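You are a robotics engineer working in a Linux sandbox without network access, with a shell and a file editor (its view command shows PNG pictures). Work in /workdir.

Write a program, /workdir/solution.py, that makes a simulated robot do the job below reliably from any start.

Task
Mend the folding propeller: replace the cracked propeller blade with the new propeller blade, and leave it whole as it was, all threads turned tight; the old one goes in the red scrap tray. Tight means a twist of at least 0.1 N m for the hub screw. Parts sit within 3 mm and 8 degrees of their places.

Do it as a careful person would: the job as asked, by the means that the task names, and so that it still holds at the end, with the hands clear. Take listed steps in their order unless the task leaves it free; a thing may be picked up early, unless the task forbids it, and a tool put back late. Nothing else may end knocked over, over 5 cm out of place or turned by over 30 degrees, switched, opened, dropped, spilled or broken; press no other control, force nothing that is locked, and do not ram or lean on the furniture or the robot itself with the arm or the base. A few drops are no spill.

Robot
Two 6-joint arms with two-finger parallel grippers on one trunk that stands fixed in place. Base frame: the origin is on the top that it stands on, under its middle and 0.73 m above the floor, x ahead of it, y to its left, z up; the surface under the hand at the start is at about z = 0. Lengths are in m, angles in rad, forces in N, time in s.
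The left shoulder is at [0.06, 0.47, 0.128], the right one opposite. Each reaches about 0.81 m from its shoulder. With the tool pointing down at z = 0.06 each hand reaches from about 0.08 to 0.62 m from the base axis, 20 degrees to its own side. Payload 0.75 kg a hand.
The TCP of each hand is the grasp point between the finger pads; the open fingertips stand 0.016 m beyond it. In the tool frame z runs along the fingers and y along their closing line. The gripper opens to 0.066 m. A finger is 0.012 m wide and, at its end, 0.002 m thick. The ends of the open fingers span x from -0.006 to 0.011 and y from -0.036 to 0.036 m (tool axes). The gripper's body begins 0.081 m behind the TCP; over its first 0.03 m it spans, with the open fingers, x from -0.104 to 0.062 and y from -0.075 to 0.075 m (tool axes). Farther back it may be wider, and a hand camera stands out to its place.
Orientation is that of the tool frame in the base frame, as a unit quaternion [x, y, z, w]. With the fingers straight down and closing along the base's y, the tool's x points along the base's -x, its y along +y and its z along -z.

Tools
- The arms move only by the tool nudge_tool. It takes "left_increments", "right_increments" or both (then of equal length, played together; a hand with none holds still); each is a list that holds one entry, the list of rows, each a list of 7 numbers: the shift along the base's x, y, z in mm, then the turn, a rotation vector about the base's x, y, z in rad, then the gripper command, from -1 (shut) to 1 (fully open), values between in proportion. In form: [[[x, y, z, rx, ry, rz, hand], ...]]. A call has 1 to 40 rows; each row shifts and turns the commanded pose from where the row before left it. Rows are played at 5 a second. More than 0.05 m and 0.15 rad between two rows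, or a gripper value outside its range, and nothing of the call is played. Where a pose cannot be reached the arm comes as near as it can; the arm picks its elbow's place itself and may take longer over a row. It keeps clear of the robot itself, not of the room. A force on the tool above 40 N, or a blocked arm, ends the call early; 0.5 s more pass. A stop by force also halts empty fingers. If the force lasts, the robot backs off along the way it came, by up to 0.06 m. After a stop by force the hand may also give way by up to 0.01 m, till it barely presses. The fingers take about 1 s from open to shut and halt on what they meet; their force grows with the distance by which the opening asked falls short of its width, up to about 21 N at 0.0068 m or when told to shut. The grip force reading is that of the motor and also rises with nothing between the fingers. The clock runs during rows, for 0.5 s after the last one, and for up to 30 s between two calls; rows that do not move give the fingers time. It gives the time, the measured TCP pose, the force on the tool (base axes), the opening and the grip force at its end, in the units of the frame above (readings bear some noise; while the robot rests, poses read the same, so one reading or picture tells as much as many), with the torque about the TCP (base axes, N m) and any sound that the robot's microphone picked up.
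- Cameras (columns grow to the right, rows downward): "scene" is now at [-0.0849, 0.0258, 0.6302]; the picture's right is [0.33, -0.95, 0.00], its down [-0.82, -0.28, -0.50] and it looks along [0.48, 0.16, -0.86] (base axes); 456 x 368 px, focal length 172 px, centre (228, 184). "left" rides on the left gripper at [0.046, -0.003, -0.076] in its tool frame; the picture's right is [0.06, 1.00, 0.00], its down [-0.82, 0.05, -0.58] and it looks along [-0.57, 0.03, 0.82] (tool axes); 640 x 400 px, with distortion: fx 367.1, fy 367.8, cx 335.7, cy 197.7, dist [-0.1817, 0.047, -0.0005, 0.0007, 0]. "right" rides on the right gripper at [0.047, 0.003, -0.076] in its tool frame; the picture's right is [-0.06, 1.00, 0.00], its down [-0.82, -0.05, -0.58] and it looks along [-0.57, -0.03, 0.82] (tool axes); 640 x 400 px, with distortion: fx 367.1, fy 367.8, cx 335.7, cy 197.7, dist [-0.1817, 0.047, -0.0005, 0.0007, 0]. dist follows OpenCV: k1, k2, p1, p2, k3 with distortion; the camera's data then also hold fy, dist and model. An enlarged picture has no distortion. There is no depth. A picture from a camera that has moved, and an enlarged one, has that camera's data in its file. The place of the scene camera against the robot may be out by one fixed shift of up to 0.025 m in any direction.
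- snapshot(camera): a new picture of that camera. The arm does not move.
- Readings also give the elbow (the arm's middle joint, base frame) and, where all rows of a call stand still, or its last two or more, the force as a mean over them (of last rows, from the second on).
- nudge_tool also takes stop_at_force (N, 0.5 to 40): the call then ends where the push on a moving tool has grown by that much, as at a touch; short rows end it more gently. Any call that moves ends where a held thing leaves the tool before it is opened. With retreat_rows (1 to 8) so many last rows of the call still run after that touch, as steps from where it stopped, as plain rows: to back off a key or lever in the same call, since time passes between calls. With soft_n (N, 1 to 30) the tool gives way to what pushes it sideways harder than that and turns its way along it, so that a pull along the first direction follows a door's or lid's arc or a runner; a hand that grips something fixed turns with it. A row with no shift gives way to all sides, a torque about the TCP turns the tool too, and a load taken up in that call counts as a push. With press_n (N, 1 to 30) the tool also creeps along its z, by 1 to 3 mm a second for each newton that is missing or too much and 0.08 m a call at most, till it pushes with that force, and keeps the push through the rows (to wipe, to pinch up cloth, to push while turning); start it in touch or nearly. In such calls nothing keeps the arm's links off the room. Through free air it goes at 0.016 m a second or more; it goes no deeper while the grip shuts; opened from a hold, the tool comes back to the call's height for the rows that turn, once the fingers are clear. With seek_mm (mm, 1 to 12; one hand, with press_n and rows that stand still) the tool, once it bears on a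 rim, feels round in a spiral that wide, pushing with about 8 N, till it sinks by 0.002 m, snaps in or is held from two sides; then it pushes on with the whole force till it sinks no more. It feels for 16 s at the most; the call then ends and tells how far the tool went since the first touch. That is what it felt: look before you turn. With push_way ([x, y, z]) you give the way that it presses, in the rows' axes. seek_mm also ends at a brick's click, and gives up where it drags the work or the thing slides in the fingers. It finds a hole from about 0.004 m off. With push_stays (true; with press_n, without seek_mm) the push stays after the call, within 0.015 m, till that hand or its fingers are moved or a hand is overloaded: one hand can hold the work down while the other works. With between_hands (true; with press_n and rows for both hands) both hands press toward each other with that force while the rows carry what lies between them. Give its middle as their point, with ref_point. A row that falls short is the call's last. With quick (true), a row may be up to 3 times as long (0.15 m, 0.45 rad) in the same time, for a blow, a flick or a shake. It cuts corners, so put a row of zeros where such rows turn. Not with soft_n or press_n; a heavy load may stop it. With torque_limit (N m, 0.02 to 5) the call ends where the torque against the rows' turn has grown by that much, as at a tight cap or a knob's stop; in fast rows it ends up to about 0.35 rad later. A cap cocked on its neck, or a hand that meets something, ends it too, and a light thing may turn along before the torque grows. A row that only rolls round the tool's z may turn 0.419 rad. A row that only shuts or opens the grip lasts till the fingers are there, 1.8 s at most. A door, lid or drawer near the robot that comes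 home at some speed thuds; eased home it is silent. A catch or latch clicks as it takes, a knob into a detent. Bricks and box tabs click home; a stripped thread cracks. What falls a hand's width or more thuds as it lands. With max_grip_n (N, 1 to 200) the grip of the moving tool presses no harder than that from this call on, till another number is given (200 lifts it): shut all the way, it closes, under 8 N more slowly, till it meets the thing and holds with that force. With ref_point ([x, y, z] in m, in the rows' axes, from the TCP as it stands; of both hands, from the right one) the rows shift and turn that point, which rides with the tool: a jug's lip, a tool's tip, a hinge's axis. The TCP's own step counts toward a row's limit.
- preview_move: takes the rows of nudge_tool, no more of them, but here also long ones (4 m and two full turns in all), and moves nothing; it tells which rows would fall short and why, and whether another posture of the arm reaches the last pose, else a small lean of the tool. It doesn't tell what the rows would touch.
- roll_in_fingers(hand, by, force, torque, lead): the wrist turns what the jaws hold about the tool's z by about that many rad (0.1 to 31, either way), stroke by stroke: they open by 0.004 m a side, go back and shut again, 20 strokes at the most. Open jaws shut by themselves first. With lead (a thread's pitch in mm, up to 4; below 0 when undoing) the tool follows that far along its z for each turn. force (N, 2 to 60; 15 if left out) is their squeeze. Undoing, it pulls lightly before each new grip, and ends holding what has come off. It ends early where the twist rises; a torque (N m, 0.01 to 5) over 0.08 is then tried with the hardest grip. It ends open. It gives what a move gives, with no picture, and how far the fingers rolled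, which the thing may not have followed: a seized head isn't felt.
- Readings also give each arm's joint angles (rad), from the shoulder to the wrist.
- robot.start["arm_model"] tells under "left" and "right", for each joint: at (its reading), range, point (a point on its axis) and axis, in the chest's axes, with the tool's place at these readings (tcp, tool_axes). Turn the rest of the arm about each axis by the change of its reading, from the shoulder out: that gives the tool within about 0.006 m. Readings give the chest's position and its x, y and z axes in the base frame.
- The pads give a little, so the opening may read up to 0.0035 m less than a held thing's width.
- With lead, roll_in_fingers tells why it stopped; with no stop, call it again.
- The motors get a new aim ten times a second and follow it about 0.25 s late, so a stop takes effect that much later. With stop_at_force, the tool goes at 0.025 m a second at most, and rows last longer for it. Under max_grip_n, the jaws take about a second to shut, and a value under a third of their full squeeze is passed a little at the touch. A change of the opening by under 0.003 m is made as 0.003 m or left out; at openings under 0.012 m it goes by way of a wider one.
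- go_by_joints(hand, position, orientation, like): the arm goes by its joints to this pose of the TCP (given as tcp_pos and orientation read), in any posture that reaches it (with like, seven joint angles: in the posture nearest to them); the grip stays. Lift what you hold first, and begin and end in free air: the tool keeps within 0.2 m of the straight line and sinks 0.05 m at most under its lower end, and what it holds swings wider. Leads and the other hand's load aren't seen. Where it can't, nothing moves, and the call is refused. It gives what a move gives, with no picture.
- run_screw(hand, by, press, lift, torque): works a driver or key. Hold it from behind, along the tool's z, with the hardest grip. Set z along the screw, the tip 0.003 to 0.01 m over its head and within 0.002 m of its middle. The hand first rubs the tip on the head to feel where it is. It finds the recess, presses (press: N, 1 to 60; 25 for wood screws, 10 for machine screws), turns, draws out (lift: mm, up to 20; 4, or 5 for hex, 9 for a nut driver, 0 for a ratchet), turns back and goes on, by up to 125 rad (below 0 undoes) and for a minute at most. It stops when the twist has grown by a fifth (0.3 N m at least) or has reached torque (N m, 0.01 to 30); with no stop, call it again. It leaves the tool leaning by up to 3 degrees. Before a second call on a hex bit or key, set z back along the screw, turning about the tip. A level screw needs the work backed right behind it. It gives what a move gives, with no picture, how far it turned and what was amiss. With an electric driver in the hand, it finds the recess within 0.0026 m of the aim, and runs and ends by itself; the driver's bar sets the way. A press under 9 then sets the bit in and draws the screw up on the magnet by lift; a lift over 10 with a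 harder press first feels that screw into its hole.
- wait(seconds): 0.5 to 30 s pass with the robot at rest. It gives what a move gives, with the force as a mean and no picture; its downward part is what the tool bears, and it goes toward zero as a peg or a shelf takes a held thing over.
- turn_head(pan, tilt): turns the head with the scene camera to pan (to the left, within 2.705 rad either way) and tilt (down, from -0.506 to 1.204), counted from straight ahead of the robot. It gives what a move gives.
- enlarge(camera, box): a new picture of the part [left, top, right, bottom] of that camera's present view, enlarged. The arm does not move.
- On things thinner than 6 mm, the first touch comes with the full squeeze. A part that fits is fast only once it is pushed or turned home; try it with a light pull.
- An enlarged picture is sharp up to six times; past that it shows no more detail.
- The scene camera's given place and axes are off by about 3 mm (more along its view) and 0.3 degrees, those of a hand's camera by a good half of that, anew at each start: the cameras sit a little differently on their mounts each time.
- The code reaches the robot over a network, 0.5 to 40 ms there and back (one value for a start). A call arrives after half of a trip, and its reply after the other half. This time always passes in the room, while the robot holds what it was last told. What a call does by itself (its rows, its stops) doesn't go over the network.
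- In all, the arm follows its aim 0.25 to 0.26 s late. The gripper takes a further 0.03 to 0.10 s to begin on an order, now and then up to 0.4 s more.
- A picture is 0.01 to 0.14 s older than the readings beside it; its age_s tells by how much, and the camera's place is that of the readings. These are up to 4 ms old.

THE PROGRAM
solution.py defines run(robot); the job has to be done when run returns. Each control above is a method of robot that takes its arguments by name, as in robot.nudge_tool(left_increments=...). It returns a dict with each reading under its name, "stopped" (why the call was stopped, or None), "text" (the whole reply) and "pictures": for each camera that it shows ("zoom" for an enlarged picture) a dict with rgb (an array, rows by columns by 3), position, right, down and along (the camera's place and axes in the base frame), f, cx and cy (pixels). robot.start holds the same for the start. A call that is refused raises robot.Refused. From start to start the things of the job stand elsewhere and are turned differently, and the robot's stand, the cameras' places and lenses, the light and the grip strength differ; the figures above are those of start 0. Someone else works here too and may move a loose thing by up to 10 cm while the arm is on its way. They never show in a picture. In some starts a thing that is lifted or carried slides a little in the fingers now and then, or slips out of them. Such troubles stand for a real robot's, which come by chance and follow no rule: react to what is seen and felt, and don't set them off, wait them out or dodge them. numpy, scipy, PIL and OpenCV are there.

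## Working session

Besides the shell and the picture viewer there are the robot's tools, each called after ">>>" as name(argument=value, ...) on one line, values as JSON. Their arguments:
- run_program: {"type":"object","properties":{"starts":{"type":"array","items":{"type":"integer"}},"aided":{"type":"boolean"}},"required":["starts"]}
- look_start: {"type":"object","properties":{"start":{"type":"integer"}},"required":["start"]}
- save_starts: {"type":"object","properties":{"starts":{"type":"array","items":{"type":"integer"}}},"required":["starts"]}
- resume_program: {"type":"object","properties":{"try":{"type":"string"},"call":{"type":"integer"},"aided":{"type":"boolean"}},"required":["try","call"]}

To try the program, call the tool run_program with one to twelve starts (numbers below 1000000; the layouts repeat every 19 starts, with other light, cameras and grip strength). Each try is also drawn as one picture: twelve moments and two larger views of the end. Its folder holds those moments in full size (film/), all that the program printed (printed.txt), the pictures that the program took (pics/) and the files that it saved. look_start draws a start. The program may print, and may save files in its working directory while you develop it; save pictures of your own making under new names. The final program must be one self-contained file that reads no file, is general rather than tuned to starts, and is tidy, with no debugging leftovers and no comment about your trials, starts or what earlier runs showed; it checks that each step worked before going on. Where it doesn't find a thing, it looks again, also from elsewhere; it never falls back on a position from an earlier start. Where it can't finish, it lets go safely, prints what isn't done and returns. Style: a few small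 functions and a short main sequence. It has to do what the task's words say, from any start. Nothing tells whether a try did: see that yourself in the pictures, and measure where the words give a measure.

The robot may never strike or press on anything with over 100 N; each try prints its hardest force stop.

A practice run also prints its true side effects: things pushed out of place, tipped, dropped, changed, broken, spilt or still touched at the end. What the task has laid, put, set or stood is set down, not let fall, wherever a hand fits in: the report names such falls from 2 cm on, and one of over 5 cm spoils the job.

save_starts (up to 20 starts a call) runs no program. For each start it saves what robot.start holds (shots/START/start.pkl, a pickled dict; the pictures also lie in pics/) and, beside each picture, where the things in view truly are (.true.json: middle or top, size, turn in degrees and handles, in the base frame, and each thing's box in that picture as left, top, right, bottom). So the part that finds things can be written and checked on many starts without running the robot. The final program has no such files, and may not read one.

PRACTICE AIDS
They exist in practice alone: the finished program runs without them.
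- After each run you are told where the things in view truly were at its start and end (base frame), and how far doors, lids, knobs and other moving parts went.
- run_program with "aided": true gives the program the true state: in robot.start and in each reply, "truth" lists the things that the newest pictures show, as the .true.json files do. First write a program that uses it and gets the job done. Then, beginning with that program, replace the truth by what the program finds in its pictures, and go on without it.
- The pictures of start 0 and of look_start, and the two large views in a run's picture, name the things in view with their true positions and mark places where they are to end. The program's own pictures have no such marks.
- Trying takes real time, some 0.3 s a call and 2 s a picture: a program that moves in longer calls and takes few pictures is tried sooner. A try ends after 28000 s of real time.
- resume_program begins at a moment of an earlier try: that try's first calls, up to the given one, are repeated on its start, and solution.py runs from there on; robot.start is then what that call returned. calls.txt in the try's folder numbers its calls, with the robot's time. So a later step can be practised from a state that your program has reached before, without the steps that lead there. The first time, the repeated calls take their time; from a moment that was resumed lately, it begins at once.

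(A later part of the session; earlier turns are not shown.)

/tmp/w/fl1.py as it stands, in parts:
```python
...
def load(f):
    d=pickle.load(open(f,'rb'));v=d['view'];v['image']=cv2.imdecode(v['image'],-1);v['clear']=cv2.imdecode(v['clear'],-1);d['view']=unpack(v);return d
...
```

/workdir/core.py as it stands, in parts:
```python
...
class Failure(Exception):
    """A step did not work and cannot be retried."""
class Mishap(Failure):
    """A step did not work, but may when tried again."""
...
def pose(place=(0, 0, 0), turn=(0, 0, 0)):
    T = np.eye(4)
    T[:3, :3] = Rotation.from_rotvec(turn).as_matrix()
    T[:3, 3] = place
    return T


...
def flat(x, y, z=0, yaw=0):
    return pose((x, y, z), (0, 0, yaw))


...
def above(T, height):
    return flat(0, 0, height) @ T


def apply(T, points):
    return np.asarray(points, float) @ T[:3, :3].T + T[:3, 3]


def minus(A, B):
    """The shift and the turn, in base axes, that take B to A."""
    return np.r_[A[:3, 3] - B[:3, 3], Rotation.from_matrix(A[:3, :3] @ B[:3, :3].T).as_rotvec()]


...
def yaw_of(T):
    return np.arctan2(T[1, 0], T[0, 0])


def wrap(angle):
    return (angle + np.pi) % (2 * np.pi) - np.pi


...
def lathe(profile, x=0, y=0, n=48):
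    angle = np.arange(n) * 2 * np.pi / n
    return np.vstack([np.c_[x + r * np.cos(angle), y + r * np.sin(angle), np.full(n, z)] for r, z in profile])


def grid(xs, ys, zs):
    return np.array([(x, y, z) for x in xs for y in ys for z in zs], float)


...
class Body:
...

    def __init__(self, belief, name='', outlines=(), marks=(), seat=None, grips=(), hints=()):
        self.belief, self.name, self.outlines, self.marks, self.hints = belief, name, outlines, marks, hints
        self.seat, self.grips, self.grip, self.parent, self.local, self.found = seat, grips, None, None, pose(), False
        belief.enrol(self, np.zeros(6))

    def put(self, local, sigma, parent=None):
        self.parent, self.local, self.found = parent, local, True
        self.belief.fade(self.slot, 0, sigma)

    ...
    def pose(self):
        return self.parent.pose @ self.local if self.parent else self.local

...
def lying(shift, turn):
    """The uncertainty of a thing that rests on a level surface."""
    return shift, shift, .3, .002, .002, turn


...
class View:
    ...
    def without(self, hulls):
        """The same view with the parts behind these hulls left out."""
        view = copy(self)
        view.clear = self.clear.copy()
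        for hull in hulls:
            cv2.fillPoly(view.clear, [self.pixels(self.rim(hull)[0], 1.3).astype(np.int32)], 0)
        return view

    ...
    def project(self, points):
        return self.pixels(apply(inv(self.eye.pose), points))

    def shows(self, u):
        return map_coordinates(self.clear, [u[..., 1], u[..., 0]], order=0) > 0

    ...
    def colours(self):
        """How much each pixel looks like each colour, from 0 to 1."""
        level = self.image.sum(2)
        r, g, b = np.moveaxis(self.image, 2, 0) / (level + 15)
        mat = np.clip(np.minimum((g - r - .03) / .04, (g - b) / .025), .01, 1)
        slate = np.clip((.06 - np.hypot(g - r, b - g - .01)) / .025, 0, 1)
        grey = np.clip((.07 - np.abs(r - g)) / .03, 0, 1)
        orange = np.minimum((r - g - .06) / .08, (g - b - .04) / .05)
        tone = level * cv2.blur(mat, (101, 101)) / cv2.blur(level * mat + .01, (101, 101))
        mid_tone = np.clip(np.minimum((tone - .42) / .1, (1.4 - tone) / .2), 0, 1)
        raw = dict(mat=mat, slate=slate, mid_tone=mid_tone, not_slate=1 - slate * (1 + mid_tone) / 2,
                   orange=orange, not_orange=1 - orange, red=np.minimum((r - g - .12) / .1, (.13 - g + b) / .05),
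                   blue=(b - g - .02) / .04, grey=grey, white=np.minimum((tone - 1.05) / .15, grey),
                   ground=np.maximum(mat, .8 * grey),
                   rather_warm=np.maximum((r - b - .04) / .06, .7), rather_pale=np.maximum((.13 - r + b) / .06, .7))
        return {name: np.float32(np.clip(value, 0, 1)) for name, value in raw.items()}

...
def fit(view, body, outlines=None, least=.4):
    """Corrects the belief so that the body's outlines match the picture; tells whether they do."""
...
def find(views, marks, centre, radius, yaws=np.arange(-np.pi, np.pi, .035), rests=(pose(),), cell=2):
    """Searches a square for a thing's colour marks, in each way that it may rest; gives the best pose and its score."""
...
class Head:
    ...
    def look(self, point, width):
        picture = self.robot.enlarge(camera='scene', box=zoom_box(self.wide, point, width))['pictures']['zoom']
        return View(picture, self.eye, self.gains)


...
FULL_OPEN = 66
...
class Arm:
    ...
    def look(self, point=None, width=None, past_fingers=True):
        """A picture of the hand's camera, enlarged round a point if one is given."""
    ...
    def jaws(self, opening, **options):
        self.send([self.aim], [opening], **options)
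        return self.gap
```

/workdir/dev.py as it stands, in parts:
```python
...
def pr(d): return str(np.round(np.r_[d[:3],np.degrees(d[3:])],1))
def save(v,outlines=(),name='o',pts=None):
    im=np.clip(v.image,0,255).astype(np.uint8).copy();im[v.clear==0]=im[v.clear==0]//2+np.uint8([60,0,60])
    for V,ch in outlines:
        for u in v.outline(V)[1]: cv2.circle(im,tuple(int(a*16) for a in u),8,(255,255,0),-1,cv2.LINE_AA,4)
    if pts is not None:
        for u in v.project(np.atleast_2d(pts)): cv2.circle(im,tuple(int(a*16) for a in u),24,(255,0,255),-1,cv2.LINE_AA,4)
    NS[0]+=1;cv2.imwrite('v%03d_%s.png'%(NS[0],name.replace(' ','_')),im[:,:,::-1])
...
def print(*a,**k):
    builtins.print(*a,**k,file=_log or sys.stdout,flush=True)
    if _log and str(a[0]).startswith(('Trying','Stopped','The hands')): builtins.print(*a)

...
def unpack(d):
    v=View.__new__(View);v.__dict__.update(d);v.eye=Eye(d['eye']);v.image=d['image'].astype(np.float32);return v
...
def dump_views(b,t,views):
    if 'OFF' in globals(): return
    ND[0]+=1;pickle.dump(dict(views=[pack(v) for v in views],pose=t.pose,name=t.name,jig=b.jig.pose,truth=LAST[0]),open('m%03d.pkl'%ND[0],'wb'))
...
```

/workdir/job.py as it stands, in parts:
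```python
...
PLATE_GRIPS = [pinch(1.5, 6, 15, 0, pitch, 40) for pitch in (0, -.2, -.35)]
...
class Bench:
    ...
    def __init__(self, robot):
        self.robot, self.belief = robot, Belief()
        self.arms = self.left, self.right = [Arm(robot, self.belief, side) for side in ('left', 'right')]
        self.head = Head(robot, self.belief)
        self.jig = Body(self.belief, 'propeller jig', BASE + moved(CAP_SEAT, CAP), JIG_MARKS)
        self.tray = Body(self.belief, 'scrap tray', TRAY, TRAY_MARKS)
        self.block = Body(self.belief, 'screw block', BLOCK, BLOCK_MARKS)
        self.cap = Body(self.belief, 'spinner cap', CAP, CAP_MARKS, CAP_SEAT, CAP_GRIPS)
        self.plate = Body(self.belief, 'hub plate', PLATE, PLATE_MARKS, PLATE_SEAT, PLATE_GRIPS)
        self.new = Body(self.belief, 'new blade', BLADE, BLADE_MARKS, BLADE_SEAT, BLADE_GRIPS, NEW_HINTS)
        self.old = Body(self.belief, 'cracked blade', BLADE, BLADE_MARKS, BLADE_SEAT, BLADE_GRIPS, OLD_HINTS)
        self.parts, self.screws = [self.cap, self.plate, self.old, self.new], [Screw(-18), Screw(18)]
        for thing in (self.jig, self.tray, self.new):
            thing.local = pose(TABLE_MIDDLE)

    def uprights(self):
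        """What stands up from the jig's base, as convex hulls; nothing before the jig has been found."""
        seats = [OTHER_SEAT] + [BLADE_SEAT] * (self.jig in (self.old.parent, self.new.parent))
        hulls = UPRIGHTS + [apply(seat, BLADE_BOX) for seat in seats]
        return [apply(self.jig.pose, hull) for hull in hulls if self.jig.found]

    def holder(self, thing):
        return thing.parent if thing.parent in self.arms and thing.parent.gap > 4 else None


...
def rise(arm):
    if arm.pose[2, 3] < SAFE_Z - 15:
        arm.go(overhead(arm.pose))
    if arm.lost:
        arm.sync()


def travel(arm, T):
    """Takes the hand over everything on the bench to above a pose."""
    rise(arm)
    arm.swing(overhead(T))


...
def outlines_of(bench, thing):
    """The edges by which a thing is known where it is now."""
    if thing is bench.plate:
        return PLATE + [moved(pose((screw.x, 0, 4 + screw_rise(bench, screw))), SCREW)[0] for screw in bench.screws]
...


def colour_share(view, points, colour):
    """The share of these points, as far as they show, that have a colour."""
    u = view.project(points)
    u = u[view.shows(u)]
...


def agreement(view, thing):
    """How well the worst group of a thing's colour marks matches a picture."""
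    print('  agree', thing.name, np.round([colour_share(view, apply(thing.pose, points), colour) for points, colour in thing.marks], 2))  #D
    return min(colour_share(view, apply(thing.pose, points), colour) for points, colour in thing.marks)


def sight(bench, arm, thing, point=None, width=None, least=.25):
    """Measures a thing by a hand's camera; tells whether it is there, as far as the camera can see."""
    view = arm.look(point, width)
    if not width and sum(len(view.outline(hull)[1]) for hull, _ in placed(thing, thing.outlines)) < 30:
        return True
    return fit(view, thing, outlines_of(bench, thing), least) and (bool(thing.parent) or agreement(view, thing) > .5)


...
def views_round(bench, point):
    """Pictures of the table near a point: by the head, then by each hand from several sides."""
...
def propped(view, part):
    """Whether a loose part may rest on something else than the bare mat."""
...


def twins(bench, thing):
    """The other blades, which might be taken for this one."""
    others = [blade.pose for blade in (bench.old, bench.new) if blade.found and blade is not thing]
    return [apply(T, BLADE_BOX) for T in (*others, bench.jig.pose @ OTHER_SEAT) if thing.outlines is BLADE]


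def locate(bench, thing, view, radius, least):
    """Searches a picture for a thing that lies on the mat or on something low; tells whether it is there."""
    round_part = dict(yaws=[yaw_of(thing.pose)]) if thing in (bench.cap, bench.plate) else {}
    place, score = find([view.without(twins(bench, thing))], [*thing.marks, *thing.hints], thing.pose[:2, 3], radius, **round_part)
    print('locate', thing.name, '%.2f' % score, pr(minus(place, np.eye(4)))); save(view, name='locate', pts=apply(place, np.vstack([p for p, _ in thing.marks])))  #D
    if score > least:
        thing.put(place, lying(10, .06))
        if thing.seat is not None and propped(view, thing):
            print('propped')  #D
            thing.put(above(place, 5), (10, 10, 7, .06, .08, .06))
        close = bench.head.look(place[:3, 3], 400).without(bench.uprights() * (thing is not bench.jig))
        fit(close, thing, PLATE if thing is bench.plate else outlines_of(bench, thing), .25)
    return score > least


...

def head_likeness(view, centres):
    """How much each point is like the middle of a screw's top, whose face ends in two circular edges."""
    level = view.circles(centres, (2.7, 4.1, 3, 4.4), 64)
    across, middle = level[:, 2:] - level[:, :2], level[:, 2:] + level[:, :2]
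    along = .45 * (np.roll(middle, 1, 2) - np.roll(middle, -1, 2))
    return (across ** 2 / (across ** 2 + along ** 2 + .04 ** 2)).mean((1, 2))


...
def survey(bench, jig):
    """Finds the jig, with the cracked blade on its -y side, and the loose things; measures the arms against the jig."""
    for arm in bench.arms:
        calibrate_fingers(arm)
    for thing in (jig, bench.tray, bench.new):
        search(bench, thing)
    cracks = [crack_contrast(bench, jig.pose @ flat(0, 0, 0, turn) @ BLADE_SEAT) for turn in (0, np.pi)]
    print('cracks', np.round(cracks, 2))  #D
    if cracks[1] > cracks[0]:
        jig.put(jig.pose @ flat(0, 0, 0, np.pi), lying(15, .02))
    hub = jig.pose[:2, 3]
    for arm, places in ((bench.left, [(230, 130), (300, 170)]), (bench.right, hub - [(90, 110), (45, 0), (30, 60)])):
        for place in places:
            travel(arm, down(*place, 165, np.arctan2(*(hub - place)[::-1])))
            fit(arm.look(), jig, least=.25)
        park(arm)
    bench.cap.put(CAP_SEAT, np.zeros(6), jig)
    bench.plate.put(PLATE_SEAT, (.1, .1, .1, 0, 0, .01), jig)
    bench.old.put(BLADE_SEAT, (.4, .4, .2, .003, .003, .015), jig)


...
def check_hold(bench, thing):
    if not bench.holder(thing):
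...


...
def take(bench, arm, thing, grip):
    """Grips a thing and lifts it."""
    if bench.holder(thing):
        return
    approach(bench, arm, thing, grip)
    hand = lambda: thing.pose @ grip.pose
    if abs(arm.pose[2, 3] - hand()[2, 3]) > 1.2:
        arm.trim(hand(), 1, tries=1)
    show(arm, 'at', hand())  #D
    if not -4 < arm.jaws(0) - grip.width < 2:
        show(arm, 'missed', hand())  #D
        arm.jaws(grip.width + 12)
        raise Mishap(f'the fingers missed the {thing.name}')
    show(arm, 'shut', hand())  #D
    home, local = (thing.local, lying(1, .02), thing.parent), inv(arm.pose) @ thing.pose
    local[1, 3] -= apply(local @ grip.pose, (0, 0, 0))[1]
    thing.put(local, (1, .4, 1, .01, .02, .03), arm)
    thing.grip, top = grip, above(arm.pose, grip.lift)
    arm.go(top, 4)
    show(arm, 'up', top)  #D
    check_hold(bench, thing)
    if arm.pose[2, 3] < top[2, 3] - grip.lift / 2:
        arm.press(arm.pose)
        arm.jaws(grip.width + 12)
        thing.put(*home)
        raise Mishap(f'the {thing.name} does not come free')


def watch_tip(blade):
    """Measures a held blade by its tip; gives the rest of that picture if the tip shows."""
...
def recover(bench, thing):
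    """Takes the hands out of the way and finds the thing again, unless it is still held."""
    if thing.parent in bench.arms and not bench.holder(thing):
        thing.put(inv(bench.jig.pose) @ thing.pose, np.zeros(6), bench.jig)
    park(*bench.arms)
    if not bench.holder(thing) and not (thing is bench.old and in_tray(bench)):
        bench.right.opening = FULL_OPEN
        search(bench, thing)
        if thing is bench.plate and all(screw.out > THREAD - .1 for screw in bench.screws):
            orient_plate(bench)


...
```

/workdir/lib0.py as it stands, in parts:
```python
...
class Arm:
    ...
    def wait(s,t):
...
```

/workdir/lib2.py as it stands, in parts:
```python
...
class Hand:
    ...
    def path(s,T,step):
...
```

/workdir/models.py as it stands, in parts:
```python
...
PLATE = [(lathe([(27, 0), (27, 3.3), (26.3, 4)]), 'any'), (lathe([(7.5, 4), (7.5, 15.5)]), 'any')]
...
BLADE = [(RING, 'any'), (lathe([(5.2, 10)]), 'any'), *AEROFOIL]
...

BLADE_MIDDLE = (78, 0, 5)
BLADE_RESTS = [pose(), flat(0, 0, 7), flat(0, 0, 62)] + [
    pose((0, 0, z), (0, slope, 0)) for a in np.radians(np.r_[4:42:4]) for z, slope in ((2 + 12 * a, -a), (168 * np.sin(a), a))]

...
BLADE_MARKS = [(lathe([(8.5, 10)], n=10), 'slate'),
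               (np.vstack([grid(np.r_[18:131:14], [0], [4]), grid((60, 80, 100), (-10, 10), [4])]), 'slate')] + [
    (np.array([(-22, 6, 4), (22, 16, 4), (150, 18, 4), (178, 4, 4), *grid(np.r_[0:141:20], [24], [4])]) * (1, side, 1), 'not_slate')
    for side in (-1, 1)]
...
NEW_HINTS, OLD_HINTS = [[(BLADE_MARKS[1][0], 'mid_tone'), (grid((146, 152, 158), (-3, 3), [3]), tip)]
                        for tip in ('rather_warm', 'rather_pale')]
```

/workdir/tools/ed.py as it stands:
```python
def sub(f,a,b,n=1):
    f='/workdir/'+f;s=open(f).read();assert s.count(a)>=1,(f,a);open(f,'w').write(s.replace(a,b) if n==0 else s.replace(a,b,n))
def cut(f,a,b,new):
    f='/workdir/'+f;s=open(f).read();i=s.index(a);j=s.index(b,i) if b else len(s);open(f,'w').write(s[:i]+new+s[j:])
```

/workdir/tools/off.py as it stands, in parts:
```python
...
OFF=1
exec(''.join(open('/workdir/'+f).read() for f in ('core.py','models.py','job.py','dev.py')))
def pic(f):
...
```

View /tmp/m.png

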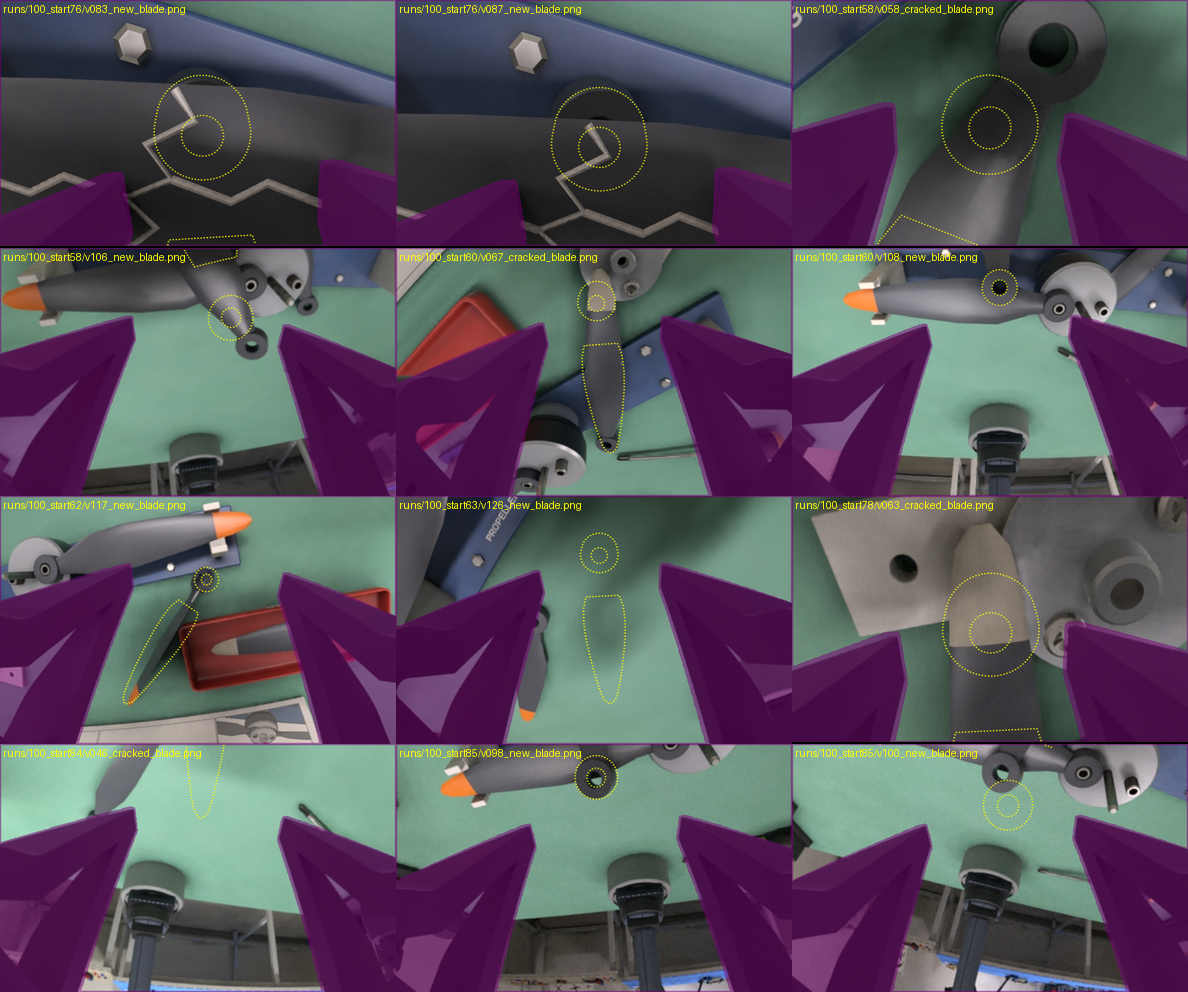

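```bash
cd /workdir && grep -n -A26 'FOUND \[319' runs/100_start85/log.txt | grep -v agree | tr -s ' ' | cut -c1-190; grep -E 'DROP (spinner|hub)' -h runs/100_start*/log.txt | tr -s ' ' | cut -c1-200
```

```text
229:FOUND [319. -1. 5.] yaw -91 slope 0 t885
230-locate scrap tray 0.99 [369. 164.9 0. -0. -0. -95.8]
231- fit71 scrap tray True 86 142 rel [-4.2 -2.7 2.5 -0.1 -2.9 -4. ] at [372.7 169. -0. -0. 0. -90.8]
232-in tray 0.46 [442.7 213. 0. -0. -0. -93.8]
233-carry cracked blade left [ -6.5 2.4 20. -35.8 6.3 156.3] to [373.8 247. 4. -0. 0. -90.8]
234- fit72 cracked blade True 67 84 rel [ 1.4 -0.7 -0.3 -1.2 -0.6 -2.7] at [319.9 77.1 0.3 1.8 -0.4 -88.7]
236- fit73 cracked blade True 67 93 rel [-0.2 -0.1 0. 0.3 0.3 -0.1] at [320. 77. 0.2 1.4 -0.3 -88.6]
238- fit74 cracked blade True 101 147 rel [-0.4 -0.4 0.7 0.2 -0.2 -0.2] at [320.4 76.6 -0.2 1.4 -0.6 -88.4]
240-at l t901 [-0.8 1.4 -1.2 0.2 0.1 -0.2] F [-2.6 0.8 -1.1] gap 36.0 
241-shut l t906 [-0.7 1. -0.6 0.3 0.5 0.7] F [-2.7 2.1 -1. ] gap 25.8 
242-up l t909 [-1.2 1.7 -3.3 0.4 0.3 0.1] F [-0.5 -0.1 -3.9] gap 25.5 
244-Trying again: the scrap tray is not where it was
245- TRUTH ('cracked', [(356, 169, 143, -98, 3)]) ('blade', [(255, 46, 67, 90, 0), (164, 31, 5, -69, 0), (356, 169, 143, -98, 3)]) ('hub plate', [(378, -233, 15, -39, 0)]) ('hub screw', []) 
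246-locate scrap tray 0.45 [494.9 339. 0. 0. 0. 146.9]
247-locate scrap tray 0.45 [494.9 339. 0. 0. 0. 146.9]
248-FAILED the scrap tray was not found [(226, 352, 172, 164, 25, 128, 215)]
249- !! left t919.5 thud, thud
250-===== new_blade 921.2
251- TRUTH ('cracked', [(243, 372, 12, 151, 4)]) ('blade', [(255, 46, 67, 90, 0), (164, 31, 5, -69, 0), (243, 372, 12, 151, 4)]) ('hub plate', [(378, -233, 15, -39, 0)]) ('hub screw', []) ('
252-hand over new blade left 15 to [364. -16. 0. 0. 0. 90.] right 0
253- fit77 new blade True 39 61 rel [-2.5 -0.9 0.7 -0.1 -0.3 0.1] at [137.1 102.1 -0. 0. -0. -69.4]
255- fit78 new blade True 93 139 rel [ 0.5 0.1 -0.3 -0. -0.1 0.1] at [136.9 101.5 0. 0. -0. -69.5]
DROP spinner cap u0.16 [ -3. 0. 112.] [(353, -47, 101, -91, 5, 81, 122)] 
DROP hub plate u0.30 [ -1. 0. 130.] [(355, -50, 80, -90, 0, 72, 88)] [(355, -32, 79, 91, 0, 71, 86), (355, -68, 79, 80, 0, 71, 86)]
DROP spinner cap u0.98 [ 89. -81. 119.] [(392, -158, 17, 78, 122, -20, 54)] 
DROP spinner cap u0.31 [ -1. -1. 101.] [(346, -150, 98, -87, 36, 67, 128)] 
DROP hub plate u0.41 [ 1. -2. 108.] [(355, -150, 94, -90, 8, 81, 107)] [(354, -131, 88, 81, 10, 80, 97), (355, -167, 85, -121, 8, 77, 94)]
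DROP spinner cap u0.13 [ 0. -1. 112.] [(305, -50, 95, -90, 0, 78, 113)] 
DROP hub plate u0.77 [ 87. -116. 129.] [(360, -109, 12, -90, 9, 0, 24)] [(360, -90, 8, 41, 14, -1, 16), (359, -126, 8, 88, 0, 0, 15)]
DROP spinner cap u0.28 [-3. 1. 97.] [(296, -49, 97, -99, 39, 64, 131)] 
DROP hub plate u0.77 [ 88. -118. 129.] [(363, -110, 8, -87, 0, 0, 16)] [(392, -86, 4, 75, 75, -4, 13), (367, -127, 8, 81, 78, -1, 17)]
DROP spinner cap u0.21 [ 1. -2. 105.] [(305, 0, 95, -91, 0, 78, 113)] 
DROP hub plate u0.44 [ 0. -1. 117.] [(305, -8, 99, -90, 55, 72, 125)] [(304, 2, 111, 10, 86, 104, 118), (305, -12, 79, 90, 55, 70, 88)]
DROP spinner cap u0.56 [ 57. -127. 120.] [(419, -98, 17, -142, 123, -22, 56)] 
DROP hub plate u0.39 [ 0. -3. 121.] [(355, -50, 80, -90, 0, 72, 88)] [(355, -32, 79, 52, 0, 71, 86), (355, -68, 79, 87, 0, 71, 86)]
DROP spinner cap u0.86 [ 38. -61. 119.] [(406, -91, 18, -80, 140, -15, 51)] 
DROP hub plate u0.66 [ 72. -218. 134.] [(424, -209, 8, -91, 0, 0, 16)] [(427, -193, 7, 20, 51, -4, 17), (424, -233, 6, -1, 90, -1, 13)]
DROP spinner cap u0.74 [ 127. -143. 123.] [(346, -132, 18, -90, 0, 0, 35)] 
DROP hub plate u0.65 [ 87. -83. 131.] [(301, -82, 26, -90, 52, -9, 61)] [(385, -107, 4, 130, 75, -4, 13), (318, -100, 4, 140, 75, -4, 13)]
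DROP spinner cap u0.09 [-1. -1. 98.] [(296, -101, 97, -100, 38, 64, 131)] 
DROP hub plate u0.96 [ 89. -119. 132.] [(367, -173, 8, -86, 0, 0, 16)] [(366, -155, 8, 86, 0, 0, 15), (340, -205, 8, -145, 114, 0, 16)]
```

```bash
cd /tmp/w && nproc && cat > ms.py <<'E'
import sys;sys.path.insert(0,'/workdir/tools')
from off import *
import pickle,time
from multiprocessing import Pool
def one(f):
    d=pickle.load(open(f,'rb'));t=d['truth']
    if not t: return None
    views=[unpack(v) for v in d['views']];t0=time.process_time()
    hints=OLD_HINTS if 'crack' in d['name'] else NEW_HINTS
    place,score=find(views,[*BLADE_MARKS,*hints],apply(d['pose'],BLADE_MIDDLE),240,np.arange(-np.pi,np.pi,.05),BLADE_RESTS,3)
    m=apply(place,BLADE_MIDDLE);e=m-t[0][:3];dy=np.degrees(wrap(yaw_of(place)-np.radians(t[0][3])))
    return f[-16:-4],d['name'][:3],len(views),round(score,2),e.round().tolist(),round(dy),round(np.degrees(np.arcsin(place[2,0]))),t[0],round(time.process_time()-t0)
if __name__=='__main__':
    cv2.setNumThreads(1);seen=set();F=[]
    for f in sorted(glob.glob('/workdir/runs/10[0-9]_start*/m[0-9]*.pkl')):
        t=pickle.load(open(f,'rb'))['truth']
        if t and t[0] not in seen: seen.add(t[0]);F.append(f)
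    R=[r for r in Pool(4).map(one,F) if r];bad=[r for r in R if norm(r[4])>16 or abs(r[5])>8]
    print(len(R),'bad',len(bad),'time',np.mean([r[-1] for r in R]),'min good score',min(r[3] for r in R if r not in bad));[print(*r) for r in bad]
E
time python ms.py
```

```text
2
32 bad 8 time 4.4375 min good score 0.58
start58/m087 cra 9 0.68 [102.0, -253.0, 41.0] 174 -32 (249, 47, 11, 121, 4, -1, 22) 6
start58/m105 new 7 0.65 [-108.0, 162.0, -34.0] -134 0 (371, -140, 39, -114, 157, 0, 79) 5
start58/m116 new 7 0.33 [-11.0, 1.0, 14.0] 2 28 (377, -139, 35, -110, 159, -1, 72) 5
start58/m130 new 7 0.59 [29.0, 16.0, -8.0] -17 -36 (379, 4, 65, 32, 158, 35, 96) 5
start60/m093 cra 7 0.83 [-22.0, 14.0, -5.0] -180 0 (268, -118, 10, -31, 168, 1, 19) 5
start61/m082 cra 8 0.72 [11.0, -203.0, -11.0] -35 -28 (331, -87, 58, -56, 56, -7, 124) 5
start78/m085 cra 7 0.72 [-22.0, 11.0, -6.0] -177 0 (383, -117, 11, -31, 178, 3, 19) 4
start91/m086 cra 6 0.62 [207.0, 87.0, 14.0] 166 8 (227, 39, 5, 114, 0, 0, 10) 3
real	1m15.026s
user	2m5.900s
sys	0m16.219s
```

```bash
cd /tmp/w && cat > ms2.py <<'E'
import sys;sys.path.insert(0,'/workdir/tools')
from off import *
import pickle
seen=set();ims=[]
for f in sorted(glob.glob('/workdir/runs/10[0-9]_start*/m[0-9]*.pkl')):
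    d=pickle.load(open(f,'rb'));t=d['truth']
    if not t or t[0] in seen or 'crack' not in d['name']: continue
    seen.add(t[0]);t=t[0];views=[unpack(v) for v in d['views']]
    place,score=find(views,[*BLADE_MARKS,OLD_HINTS[0]],np.array(t[:3])-(6,3,0),12,np.radians(t[3]+np.arange(-6,7,2)),BLADE_RESTS,2)
    out=[]
    for pts in (grid((144,149,154),(-3,3),[3]),lathe([(8.5,10)],n=10),grid((60,80,100),(-8,8),[4])):
        row=[]
        for v in views:
            u=v.project(apply(place,pts));s=v.shows(u)
            if s.sum()>3:
                c=np.median(v.image[u[s,1].round().astype(int),u[s,0].round().astype(int)],0);row.append(np.r_[(c[0]-c[2]),(c[1]-c[2])]/(c.sum()+15))
        out.append(np.array(row))
    print(f[-16:-4],'%.2f'%score,'tip r-b',np.sort(out[0][:,0]).round(2),'g-b %.2f'%np.median(out[0][:,1]) if len(out[0]) else '','ring %.2f'%np.median(out[1][:,0]) if len(out[1]) else '','foil %.2f'%np.median(out[2][:,0]))
E
python ms2.py
```

```text
start58/m087 0.31 tip r-b [-0.04 -0.04 -0.04 -0.04 -0.04] g-b 0.05 ring -0.00 foil -0.04
start60/m093 0.50 tip r-b [-0.05 -0.05 -0.05 -0.04 -0.04] g-b 0.05 ring -0.02 foil -0.00
start61/m082 0.25 tip r-b [-0.02 -0.01] g-b 0.00 ring 0.00 foil -0.01
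start62/m087 0.36 tip r-b [-0.05 -0.04 -0.04 -0.04 -0.04 -0.04] g-b 0.05 ring -0.01 foil -0.01
start62/m088 0.48 tip r-b [-0.05 -0.05 -0.05 -0.04 -0.04] g-b 0.05 ring -0.01 foil -0.00
start63/m089 0.31 tip r-b [-0.05 -0.04 -0.04] g-b 0.05 ring -0.01 foil -0.02
start63/m090 0.46 tip r-b [-0.05 -0.05 -0.05 -0.05 -0.04] g-b 0.05 ring -0.02 foil -0.01
start76/m090 0.47 tip r-b [-0.05 -0.05 -0.04  0.02  0.02] g-b 0.06 ring 0.00 foil 0.00
start78/m085 0.41 tip r-b [-0.04 -0.04 -0.04 -0.04] g-b 0.05 ring -0.01 foil 0.02
start84/m081 0.42 tip r-b [-0.04 -0.04 -0.04 -0.04] g-b 0.05 ring -0.02 foil -0.01
start85/m096 0.39 tip r-b [-0.05 -0.04 -0.04 -0.04 -0.04 -0.04 -0.04] g-b 0.05 ring -0.01 foil -0.01
start85/m097 0.32 tip r-b [-0.05 -0.05 -0.04] g-b 0.05 ring -0.00 foil -0.02
start91/m086 0.00 tip r-b [-0.04 -0.04 -0.04] g-b 0.05 ring -0.12 foil -0.04
```

```bash
cd /tmp/w && sed -i 's/np.array(t\[:3\])-(6,3,0),12/np.array(t[:3])-(6,3,0)-74*np.array([np.cos(np.radians(t[3])),np.sin(np.radians(t[3])),0]),22/' ms2.py && python ms2.py
```

```text
start58/m087 0.66 tip r-b [0.03 0.05 0.05 0.05 0.05] g-b 0.03 ring -0.02 foil -0.01
start60/m093 0.76 tip r-b [0.05 0.05 0.05 0.05 0.05 0.05 0.05] g-b 0.03 ring -0.02 foil -0.02
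start61/m082 0.26 tip r-b [-0.04  0.01  0.04  0.05] g-b 0.03 ring -0.03 foil -0.01
start62/m087 0.87 tip r-b [0.05 0.05 0.05 0.06 0.06 0.06] g-b 0.03 ring -0.01 foil -0.01
start62/m088 0.75 tip r-b [0.06 0.06 0.06 0.07] g-b 0.03 ring -0.01 foil -0.01Traceback (most recent call last):
  File "/tmp/w/ms2.py", line 18, in <module>
    print(f[-16:-4],'%.2f'%score,'tip r-b',np.sort(out[0][:,0]).round(2),'g-b %.2f'%np.median(out[0][:,1]) if len(out[0]) else '','ring %.2f'%np.median(out[1][:,0]) if len(out[1]) else '','foil %.2f'%np.median(out[2][:,0]))
                                                                                                                                                                                                                  ~~~~~~^^^^^
IndexError: too many indices for array: array is 1-dimensional, but 2 were indexed
```

```bash
cd /workdir && python - <<'E'
import sys;sys.path.insert(0,'tools')
from ed import *
sub('core.py',"rather_warm=np.maximum((r - b - .04) / .06, .7), rather_pale=np.maximum((.13 - r + b) / .06, .7))",
"rather_warm=np.maximum((r - b - .07) / .06, .6), rather_pale=np.maximum(beige, .6))")
sub('core.py',"        tone = level *","        beige = np.minimum((r - b - .005) / .03, (.16 - r + b) / .06)\n        tone = level *")
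sub('models.py',"np.r_[4:42:4]","np.r_[4:42:4, 46:62:5]")
E
cd /tmp/w && time python ms.py
```

```text
32 bad 5 time 6.84375 min good score 0.54
start58/m105 new 7 0.56 [-108.0, 162.0, -34.0] -134 0 (371, -140, 39, -114, 157, 0, 79) 6
start58/m116 new 7 0.4 [-245.0, -118.0, 41.0] -132 51 (377, -139, 35, -110, 159, -1, 72) 7
start58/m130 new 7 0.56 [29.0, 16.0, -8.0] -17 -36 (379, 4, 65, 32, 158, 35, 96) 7
start61/m082 cra 8 0.43 [11.0, -203.0, -11.0] -35 -28 (331, -87, 58, -56, 56, -7, 124) 7
start91/m086 cra 6 0.61 [207.0, 87.0, 14.0] 166 8 (227, 39, 5, 114, 0, 0, 10) 6
real	1m54.467s
user	3m13.226s
sys	0m24.679s
```

```bash
cd /workdir && sed -i 's/np.r_\[4:42:4, 46:62:5\]/np.r_[4:42:4]/' models.py && for n in 'hub plate' 'spinner cap' 'propeller jig' 'scrap tray' 'new blade'; do echo "$n: $(grep -h "^locate $n" runs/09[4-9]_*/log.txt runs/10*_*/log.txt | awk '{print $4}' | sort | uniq -c | awk '{printf "%s(%s) ",$2,$1}')"; done; for n in 'hub plate' 'spinner cap' 'cracked blade' 'new blade'; do echo "$n gap: $(grep -h "^in hand $n" runs/09[4-9]_*/log.txt runs/10*_*/log.txt | grep -o 'gap [0-9.]*' | awk '{print $2}' | sort -n | uniq -c | awk '{printf "%s(%s) ",$2,$1}')"; done; grep -A12 'DROP hub' runs/100_start{76,62,91,63}/log.txt | grep -E 'locate|orient|FOUND|FAILED|fit' | cut -c10-150 | tr -s ' '
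```

```text
hub plate: 0.18(1) 0.54(1) 0.58(1) 0.60(4) 0.61(2) 0.62(1) 0.63(1) 0.65(1) 0.66(1) 0.79(1) 0.85(1) 
spinner cap: 0.32(1) 0.43(1) 0.55(1) 0.59(1) 0.62(1) 0.67(1) 0.68(1) 0.69(1) 0.71(1) 0.74(1) 0.92(1) 0.99(3) 1.00(3) 
propeller jig: 0.88(1) 0.92(1) 0.93(1) 0.94(1) 0.95(4) 0.96(12) 0.97(16) 0.98(17) 0.99(14) 1.00(3) 
scrap tray: 0.45(2) 0.72(1) 0.73(1) 0.74(1) 0.75(1) 0.79(2) 0.80(3) 0.99(42) 1.00(78) 
new blade: 0.20(1) 0.21(1) 0.27(2) 0.31(4) 0.32(2) 0.34(3) 0.35(1) 0.37(1) 0.39(1) 0.40(1) 0.41(3) 0.42(3) 0.44(2) 0.46(1) 0.49(1) 0.54(1) 0.57(1) 0.59(1) 0.61(2) 0.66(1) 0.80(1) 0.91(2) 0.92(4) 0.93(3) 0.94(2) 0.95(3) 0.96(8) 0.97(22) 0.98(8) 0.99(8) 1.00(36) 
hub plate gap: 13.4(2) 13.5(43) 13.6(32) 13.7(49) 13.8(35) 13.9(10) 
spinner cap gap: 25.0(1) 25.2(5) 25.5(2) 26.1(1) 26.4(1) 26.5(1) 26.6(6) 26.7(14) 26.8(11) 26.9(11) 27.0(38) 27.1(1) 27.2(19) 27.3(78) 27.4(21) 27.5(18) 27.6(37) 27.7(9) 27.8(1) 
cracked blade gap: 22.8(1) 23.0(8) 23.1(23) 23.2(34) 23.3(13) 23.4(35) 23.7(1) 23.8(2) 24.6(1) 24.8(1) 
new blade gap: 9.6(1) 22.6(2) 22.7(8) 22.8(9) 22.9(3) 23.0(10) 23.1(26) 23.2(33) 23.3(13) 23.4(50) 23.5(2) 23.6(2) 24.1(1) 24.6(1) 
start76/log.txt- fit105 hub plate False 24 253 rel [1.1 0.5 0.9 0.1 0.1 0.1] at [299.3 -2.1 71.6 -0.1 0.1 89.2]
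start76/log.txt-locate hub plate 0.60 [415.3 5.9 0. 0. 0. 89.2]
start76/log.txt- fit107 hub plate True 15 47 rel [ 17. -33.6 6. -1.2 -2.5 1.8] at [445.5 -10.9 19.6 3.4 -1.5 89.3]
start76/log.txt-FAILED the right arm cannot reach [445. -41. 155.] [(305, -8, 99, -90, 55, 72, 125)]
start62/log.txt-locate hub plate 0.61 [ 514.2 -222.9 0. 0. 0. 90. ]
start62/log.txt- fit136 hub plate True 17 50 rel [ -1.9 -11.7 0.8 7.1 1.1 -0.9] at [ 524.1 -221.1 11. -6.7 -4.4 90. ]
start62/log.txt- fit137 hub plate False 18 300 rel [ 0. 0. 0.1 0. 0. -0. ] at [ 524. -221.1 11. -6.7 -4.4 90. ]
start62/log.txt-orient -29 0.13
start62/log.txt-FAILED the screws are no longer in the hub plate [(360, -109, 12, -90, 9, 0, 24)]
start91/log.txt-locate hub plate 0.61 [ 503.8 -313.4 0. 0. 0. 90.5]
start91/log.txt- fit174 hub plate False 2 52 rel [ 0.7 -1.9 0.2 -0.1 0.2 0.1] at [ 505.5 -314. 6. -0. 0.1 90.2]
start91/log.txt- fit175 hub plate False 22 300 rel [-0. 0. -0.1 0. 0. -0.1] at [ 505.5 -314. 6.1 -0. 0.1 90.3]
start91/log.txt-orient -87 0.18
start91/log.txt-FAILED the screws are no longer in the hub plate [(367, -173, 8, -86, 0, 0, 16)]
start63/log.txt-locate hub plate 0.60 [ 511.7 -184.2 0. 0. 0. 89.8]
start63/log.txt-locate hub plate 0.79 [ 353.7 -108.2 0. 0. 0. 89.8]
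start63/log.txt- fit172 hub plate True 6 18 rel [-18.3 1.1 1.5 0. -1.4 1. ] at [353.7 -90.1 3.2 1.3 -1.4 89.7]
start63/log.txt- fit173 hub plate True 51 276 rel [-1.4 -5.9 2.8 0.5 0. 0.4] at [356.4 -90.9 -0.9 1.2 -1.4 89.4]
start63/log.txt-orient 85 0.13
start63/log.txt-FAILED the screws are no longer in the hub plate [(363, -110, 8, -87, 0, 0, 16)]
```

```bash
cd /workdir && python - <<'E'
import sys;sys.path.insert(0,'tools')
from ed import *
sub('core.py',"ground=np.maximum(mat, .8 * grey),","ground=np.maximum(np.maximum(mat, blue), .6 * grey),")
sub('core.py',"blue=(b - g - .02) / .04, grey=grey,","blue=blue, grey=grey,")
sub('core.py',"        beige = np","        blue = (b - g - .02) / .04\n        beige = np")
sub('core.py',"marks=(), seat=None, grips=(), hints=()):","marks=(), seat=None, grips=(), rests=(pose(),), hints=()):")
sub('core.py',"self.seat, self.grips, self.grip, self.parent, self.local, self.found = seat, grips, None, None, pose(), False",
"self.seat, self.grips, self.rests = seat, grips, rests\n        self.grip, self.parent, self.local, self.found, self.fallen = None, None, pose(), False, False")
sub('models.py',"BLADE_MIDDLE = (78, 0, 5)\n","BLADE_MIDDLE = (78, 0, 5)\nPLATE_RESTS = [pose(), flat(0, 0, 7)]\n")
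sub('job.py',"PLATE_SEAT, PLATE_GRIPS)","PLATE_SEAT, PLATE_GRIPS, PLATE_RESTS)")
sub('job.py',"BLADE_GRIPS, NEW_HINTS)","BLADE_GRIPS, BLADE_RESTS, NEW_HINTS)")
sub('job.py',"BLADE_GRIPS, OLD_HINTS)","BLADE_GRIPS, BLADE_RESTS, OLD_HINTS)")
cut('job.py','def agreement(view, thing):','def sight(','''def agreement(view, thing):
    """How well a picture shows a thing's colours: those of its two main marks, and those round it."""
    shares = [colour_share(view, apply(thing.pose, points), colour) for points, colour in thing.marks]
    print('  agree', thing.name, np.round(shares, 2))  #D
    return min(*shares[:2], np.mean(shares[2:] or 1))


''')
cut('job.py','def locate(bench, thing','def head_likeness(','''def headings(bench, thing):
    return [yaw_of(thing.pose)] if thing in (bench.cap, bench.plate) else np.arange(-np.pi, np.pi, .04)


def locate(bench, thing, view):
    """Searches one picture for a thing that lies in plain sight; tells whether it is there."""
    place, score = find([view.without(twins(bench, thing))], [*thing.marks, *thing.hints], thing.pose[:2, 3], 370,
                        headings(bench, thing))
    print('locate', thing.name, '%.2f' % score, pr(minus(place, np.eye(4)))); save(view, name='locate', pts=apply(place, np.vstack([p for p, _ in thing.marks])))  #D
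    if score < (.85 if thing.grips else .6):
        return False
    thing.put(place, lying(10, .06))
    if thing.grips and propped(view, thing):
        print('propped')  #D
        thing.put(above(place, 5), (10, 10, 7, .06, .08, .06))
    close = bench.head.look(place[:3, 3], 400).without(bench.uprights() * (thing is not bench.jig))
    fit(close, thing, PLATE if thing is bench.plate else outlines_of(bench, thing), .25)
    return True


def locate_hidden(bench, thing, views):
    """Searches pictures from several sides for a thing that may be half hidden or lean; tells whether it is there."""
    views = [view.without(twins(bench, thing) or bench.uprights()) for view in views]
    dump_views(bench, thing, views)  #D
    place, score = find(views, [*thing.marks, *thing.hints], middle_of(thing), 240, headings(bench, thing), thing.rests, 3)
    print('leaning', thing.name, len(views), '%.2f' % score, apply(place, BLADE_MIDDLE if thing.hints else (0, 0, 0)).round(), 'yaw %.0f slope %.0f' % (np.degrees(yaw_of(place)), np.degrees(np.arcsin(place[2, 0]))))  #D
    if score > .3:
        thing.put(place, (4, 4, 4, .1, .05, .05))
    return score > .3


def on_hub(bench, part):
    """Whether a part lies on the hub; a blade may lie beside its pin."""
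    seat, is_blade = bench.jig.pose @ part.seat, part.outlines is BLADE
    travel(bench.right, seat @ part.grips[0].pose)
    view = bench.right.look() if is_blade else bench.right.look(seat[:3, 3], 110)
    was = part.pose
    for aside in (0, 10, -10, 19, -19) if is_blade else [0]:
        part.put(part.seat @ flat(0, aside, 0, -aside / 140), (3, 3, 4, .08, .08, .06), bench.jig)
        if fit(view, part, least=.45):
            return True
    part.put(was, np.zeros(6))
    return False


def search(bench, thing):
    """Finds a thing on the hub or on the table, round where it last was."""
    if thing.parent and on_hub(bench, thing):
        return
    views = views_round(bench, middle_of(thing))
    first = next(views)
    if not (locate(bench, thing, first) or locate_hidden(bench, thing, [first, *views])):
        raise Failure(f'the {thing.name} was not found')


''')
sub('job.py','def twins(bench, thing):','''def middle_of(thing):
    return apply(thing.pose, BLADE_MIDDLE if thing.outlines is BLADE else (0, 0, 0))


def twins(bench, thing):''')
sub('job.py','''        raise Mishap(f'the {thing.name} does not come free')
''','''        raise Mishap(f'the {thing.name} does not come free')
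    rise(arm)
    check_hold(bench, thing)
''')
sub('job.py',"if not -4 < arm.jaws(0) - grip.width < 2:","if not -4 < arm.jaws(0) - grip.width < 1.2:")
sub('job.py','''    if thing.parent in bench.arms and not bench.holder(thing):
        thing.put(inv''','''    for arm in bench.arms:
        arm.take(bench.robot.wait(seconds=1))
    if thing.parent in bench.arms and not bench.holder(thing):
        thing.put(inv''')
sub('job.py','''        bench.right.opening = FULL_OPEN
        search(bench, thing)
''','''        bench.right.opening, thing.fallen = FULL_OPEN, True
        search(bench, thing)
''')
E
grep -n "def ways_to_take" -A9 job.py; cat tools/cover.py | head -50; cat tools/plan.py | head -60
```

```text
371:def ways_to_take(bench, thing, margin):
372-    """The arms and grips by which a thing can be had."""
373-    if bench.holder(thing):
374-        return [(thing.parent, thing.grip)]
375-    is_blade = thing.outlines is BLADE
376-    grips, arms = [RING_GRIP] if is_blade and thing.parent else thing.grips, bench.arms if is_blade else [bench.right]
377-    return ((arm, grip) for grip in grips for arm in arms if can_take(bench, arm, thing.pose[None], grip, margin))
378-
379-
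380-# ---------------------------------------------------------------- taking, putting down, fitting
from off import *
import off,multiprocessing as mp
L=pickle.load(open('/workdir/layouts.pkl','rb'));G=off.__dict__;P=builtins.print
b=restore(None,'098_start57/fit_blade.pkl');relink(b)
def rg(yaw,pitch,roll=0,x=0,h=3): return Grip(down(x,0,h+6*abs(np.sin(pitch)),yaw,pitch)@pose(turn=(roll,0,0))@pose((0,0,-16)),24)
F=(0,np.pi)
sets=dict(now=BLADE_GRIPS,wide=[rg(f+s,p) for p in(.45,-.45,.6,-.6) for s in(.55,-.55,0,.35,-.35) for f in F],
 roll=[rg(f+s,p,r) for r in(.25,-.25) for p in(0,.45,-.45) for s in(0,.35,-.35) for f in F],edge=EDGE_GRIPS)
def one(a):
    s,k,d=a;l=L[s];rng=np.random.default_rng(k*19+s)
    for arm in b.arms: arm.error[:]=0;arm.error[:6]=rng.normal(size=6)*[.015,.012,.012,.03,.04,.03]
    hub=np.array(l.get('hub',(.255,-.05)))*1e3;b.jig.local=flat(*hub)
    for _ in range(100):
        t=rng.uniform(0,6.3);T=flat(*(np.array(l['new'][:2])*1e3+rng.normal(size=2)*5+rng.uniform(.4,1)*d*np.array([np.cos(t),np.sin(t)])),0,np.radians(l['new'][2]))@pose((-78,0,0))
        ax=apply(T,grid(np.r_[0:169:21],[0],[0]))
        if not d or norm(ax[:,:2],axis=1).min()>70 and not np.any((abs(ax[:,0]-hub[0])<45)&(abs(ax[:,1]-hub[1])<195)): break
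    return [any(can_take(b,arm,T[None],g) for g in gs for arm in b.arms) for gs in sets.values()]
if __name__=='__main__':
  with mp.Pool() as p:
    for d in (0,100):
      tot=[]
      for s in range(19):
        r=np.array(p.map(one,[(s,k,d) for k in range(16)]));n,w,ro,e=r.T
        row=[n.sum(),(n|e).sum(),(n|w).sum(),(n|w|e).sum(),(n|w|ro).sum(),r.any(1).sum()];tot.append(row)
        if row[0]<16: P(d,s,*row)
      P('total now,+edge,+wide,+wide+edge,+wide+roll,all',np.sum(tot,0),'of',19*16)
from off import *
import time,off,multiprocessing as mp
L=pickle.load(open('/workdir/layouts.pkl','rb'));G=off.__dict__;P=builtins.print;out=[];G['print']=lambda *a:None
G['Grip']=type('Grip',(),{'__new__':lambda c,*a:object.__new__(c)}) ;b=restore(None,'084_start9/end.pkl')
b.new.grip=b.old.grip=None;relink(b);b.screws=[Screw(-18),Screw(18)]
for t in (b.jig,b.tray,b.cap,b.plate,b.old,b.new): t.found=True;t.hints=()
for a in b.arms: a.limits[4,0]=STRAIGHT_WRIST
b.parts=[b.cap,b.plate,b.old,b.new]
def edge(bench,blade,side=1):
    spots, uprights = relay_spots(bench), np.vstack(bench.uprights())
    for grip, arm in product(EDGE_GRIPS, bench.arms):
        near = arm.may_reach(spots @ grip.pose) & can_take(bench, arm, blade.pose[None], grip)
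        for spot in spots[near]:
            path=tipping(spot, grip, side)
            if arm.plan(*path, margin=2) is not None and not any(hand_hits(T, uprights) for T in path):
                out.append('EDGE%s%d'%(arm.side[0],EDGE_GRIPS.index(grip)));sd(bench,blade,spot);return True
G['shift_on_edge']=edge
def seg(p,c,yaw,l,w):
    d=p[...,:2]-np.array(c);c_,s_=np.cos(yaw),np.sin(yaw);u=d[...,0]*c_+d[...,1]*s_;v=-d[...,0]*s_+d[...,1]*c_
    return np.hypot(np.maximum(abs(u)-l/2,0),np.maximum(abs(v)-w/2,0))
def tk(b,arm,t,g,lift=0): out.append('%s%s'%(arm.side[0],BLADE_GRIPS.index(g) if g in BLADE_GRIPS else ''))
def sd(b,t,p): t.parent,t.local=None,p;out.append('(%d %d %d)'%(*p[:2,3],np.degrees(yaw_of(p))))
G.update(take=tk,set_down=sd,search=lambda *a:0,park=lambda *a:0,mount=lambda *a:0,in_tray=lambda b:b.old.pose[2,3]==4)
def one(k):
    s=k%19;l=L[s];rng=np.random.default_rng(k)
    for a in (b.left,b.right): a.error[:]=0;a.error[:6]=rng.normal(size=6)*[.02,.012,.012,.03,.04,.03]
    t0=time.time();hub=np.array(l.get('hub',(.255,-.05)))*1e3;f=lambda n:(np.array(l[n][:2])*1e3,np.radians(l[n][2]))
    b.jig.local=flat(*hub);b.tray.parent=None;b.tray.local=flat(*f('tray')[0],0,f('tray')[1]);out.clear()
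    b.new.parent=None;b.new.local=flat(*f('new')[0],0,f('new')[1])@pose((-78,0,0))
    for t in (b.old,b.cap,b.plate): t.parent,t.local=b.jig,t.seat
    far=(hub[0]+102)*630/558-85;lx=f('tray')[0][0]+55
    def clr(b):
        o=[((( hub[0]-31+far)/2,hub[1]),0,far-hub[0]+31,400),(*f('drv'),208,40),(*f('tray'),240,90),((0,0),0,110,110),(*f('blk'),76,36),((lx+100,60),0,200,420)]
        o+=[(apply(t.pose,(78,0,0))[:2],yaw_of(t.pose),184,37) for t in (b.new,b.old) if not t.parent]+[(t.pose[:2,3],0,58,58) for t in (b.cap,b.plate) if not t.parent]
        return lambda p:np.min([seg(p,*a) for a in o],0)
    G['clearance']=clr
    try: put_aside(b,b.cap);put_aside(b,b.plate);scrap(b,b.old);out.append('|');fit_blade(b,b.new)
    except Failure as e: out.append('FAIL '+str(e))
    return '%d/%d %s %.0fs'%(s,k,' '.join(out),time.time()-t0)
if __name__=='__main__':
  with mp.Pool(int(os.cpu_count())) as p:
    for r in p.imap(one,range(int(sys.argv[1]),int(sys.argv[2]))): P(r,flush=True)
```

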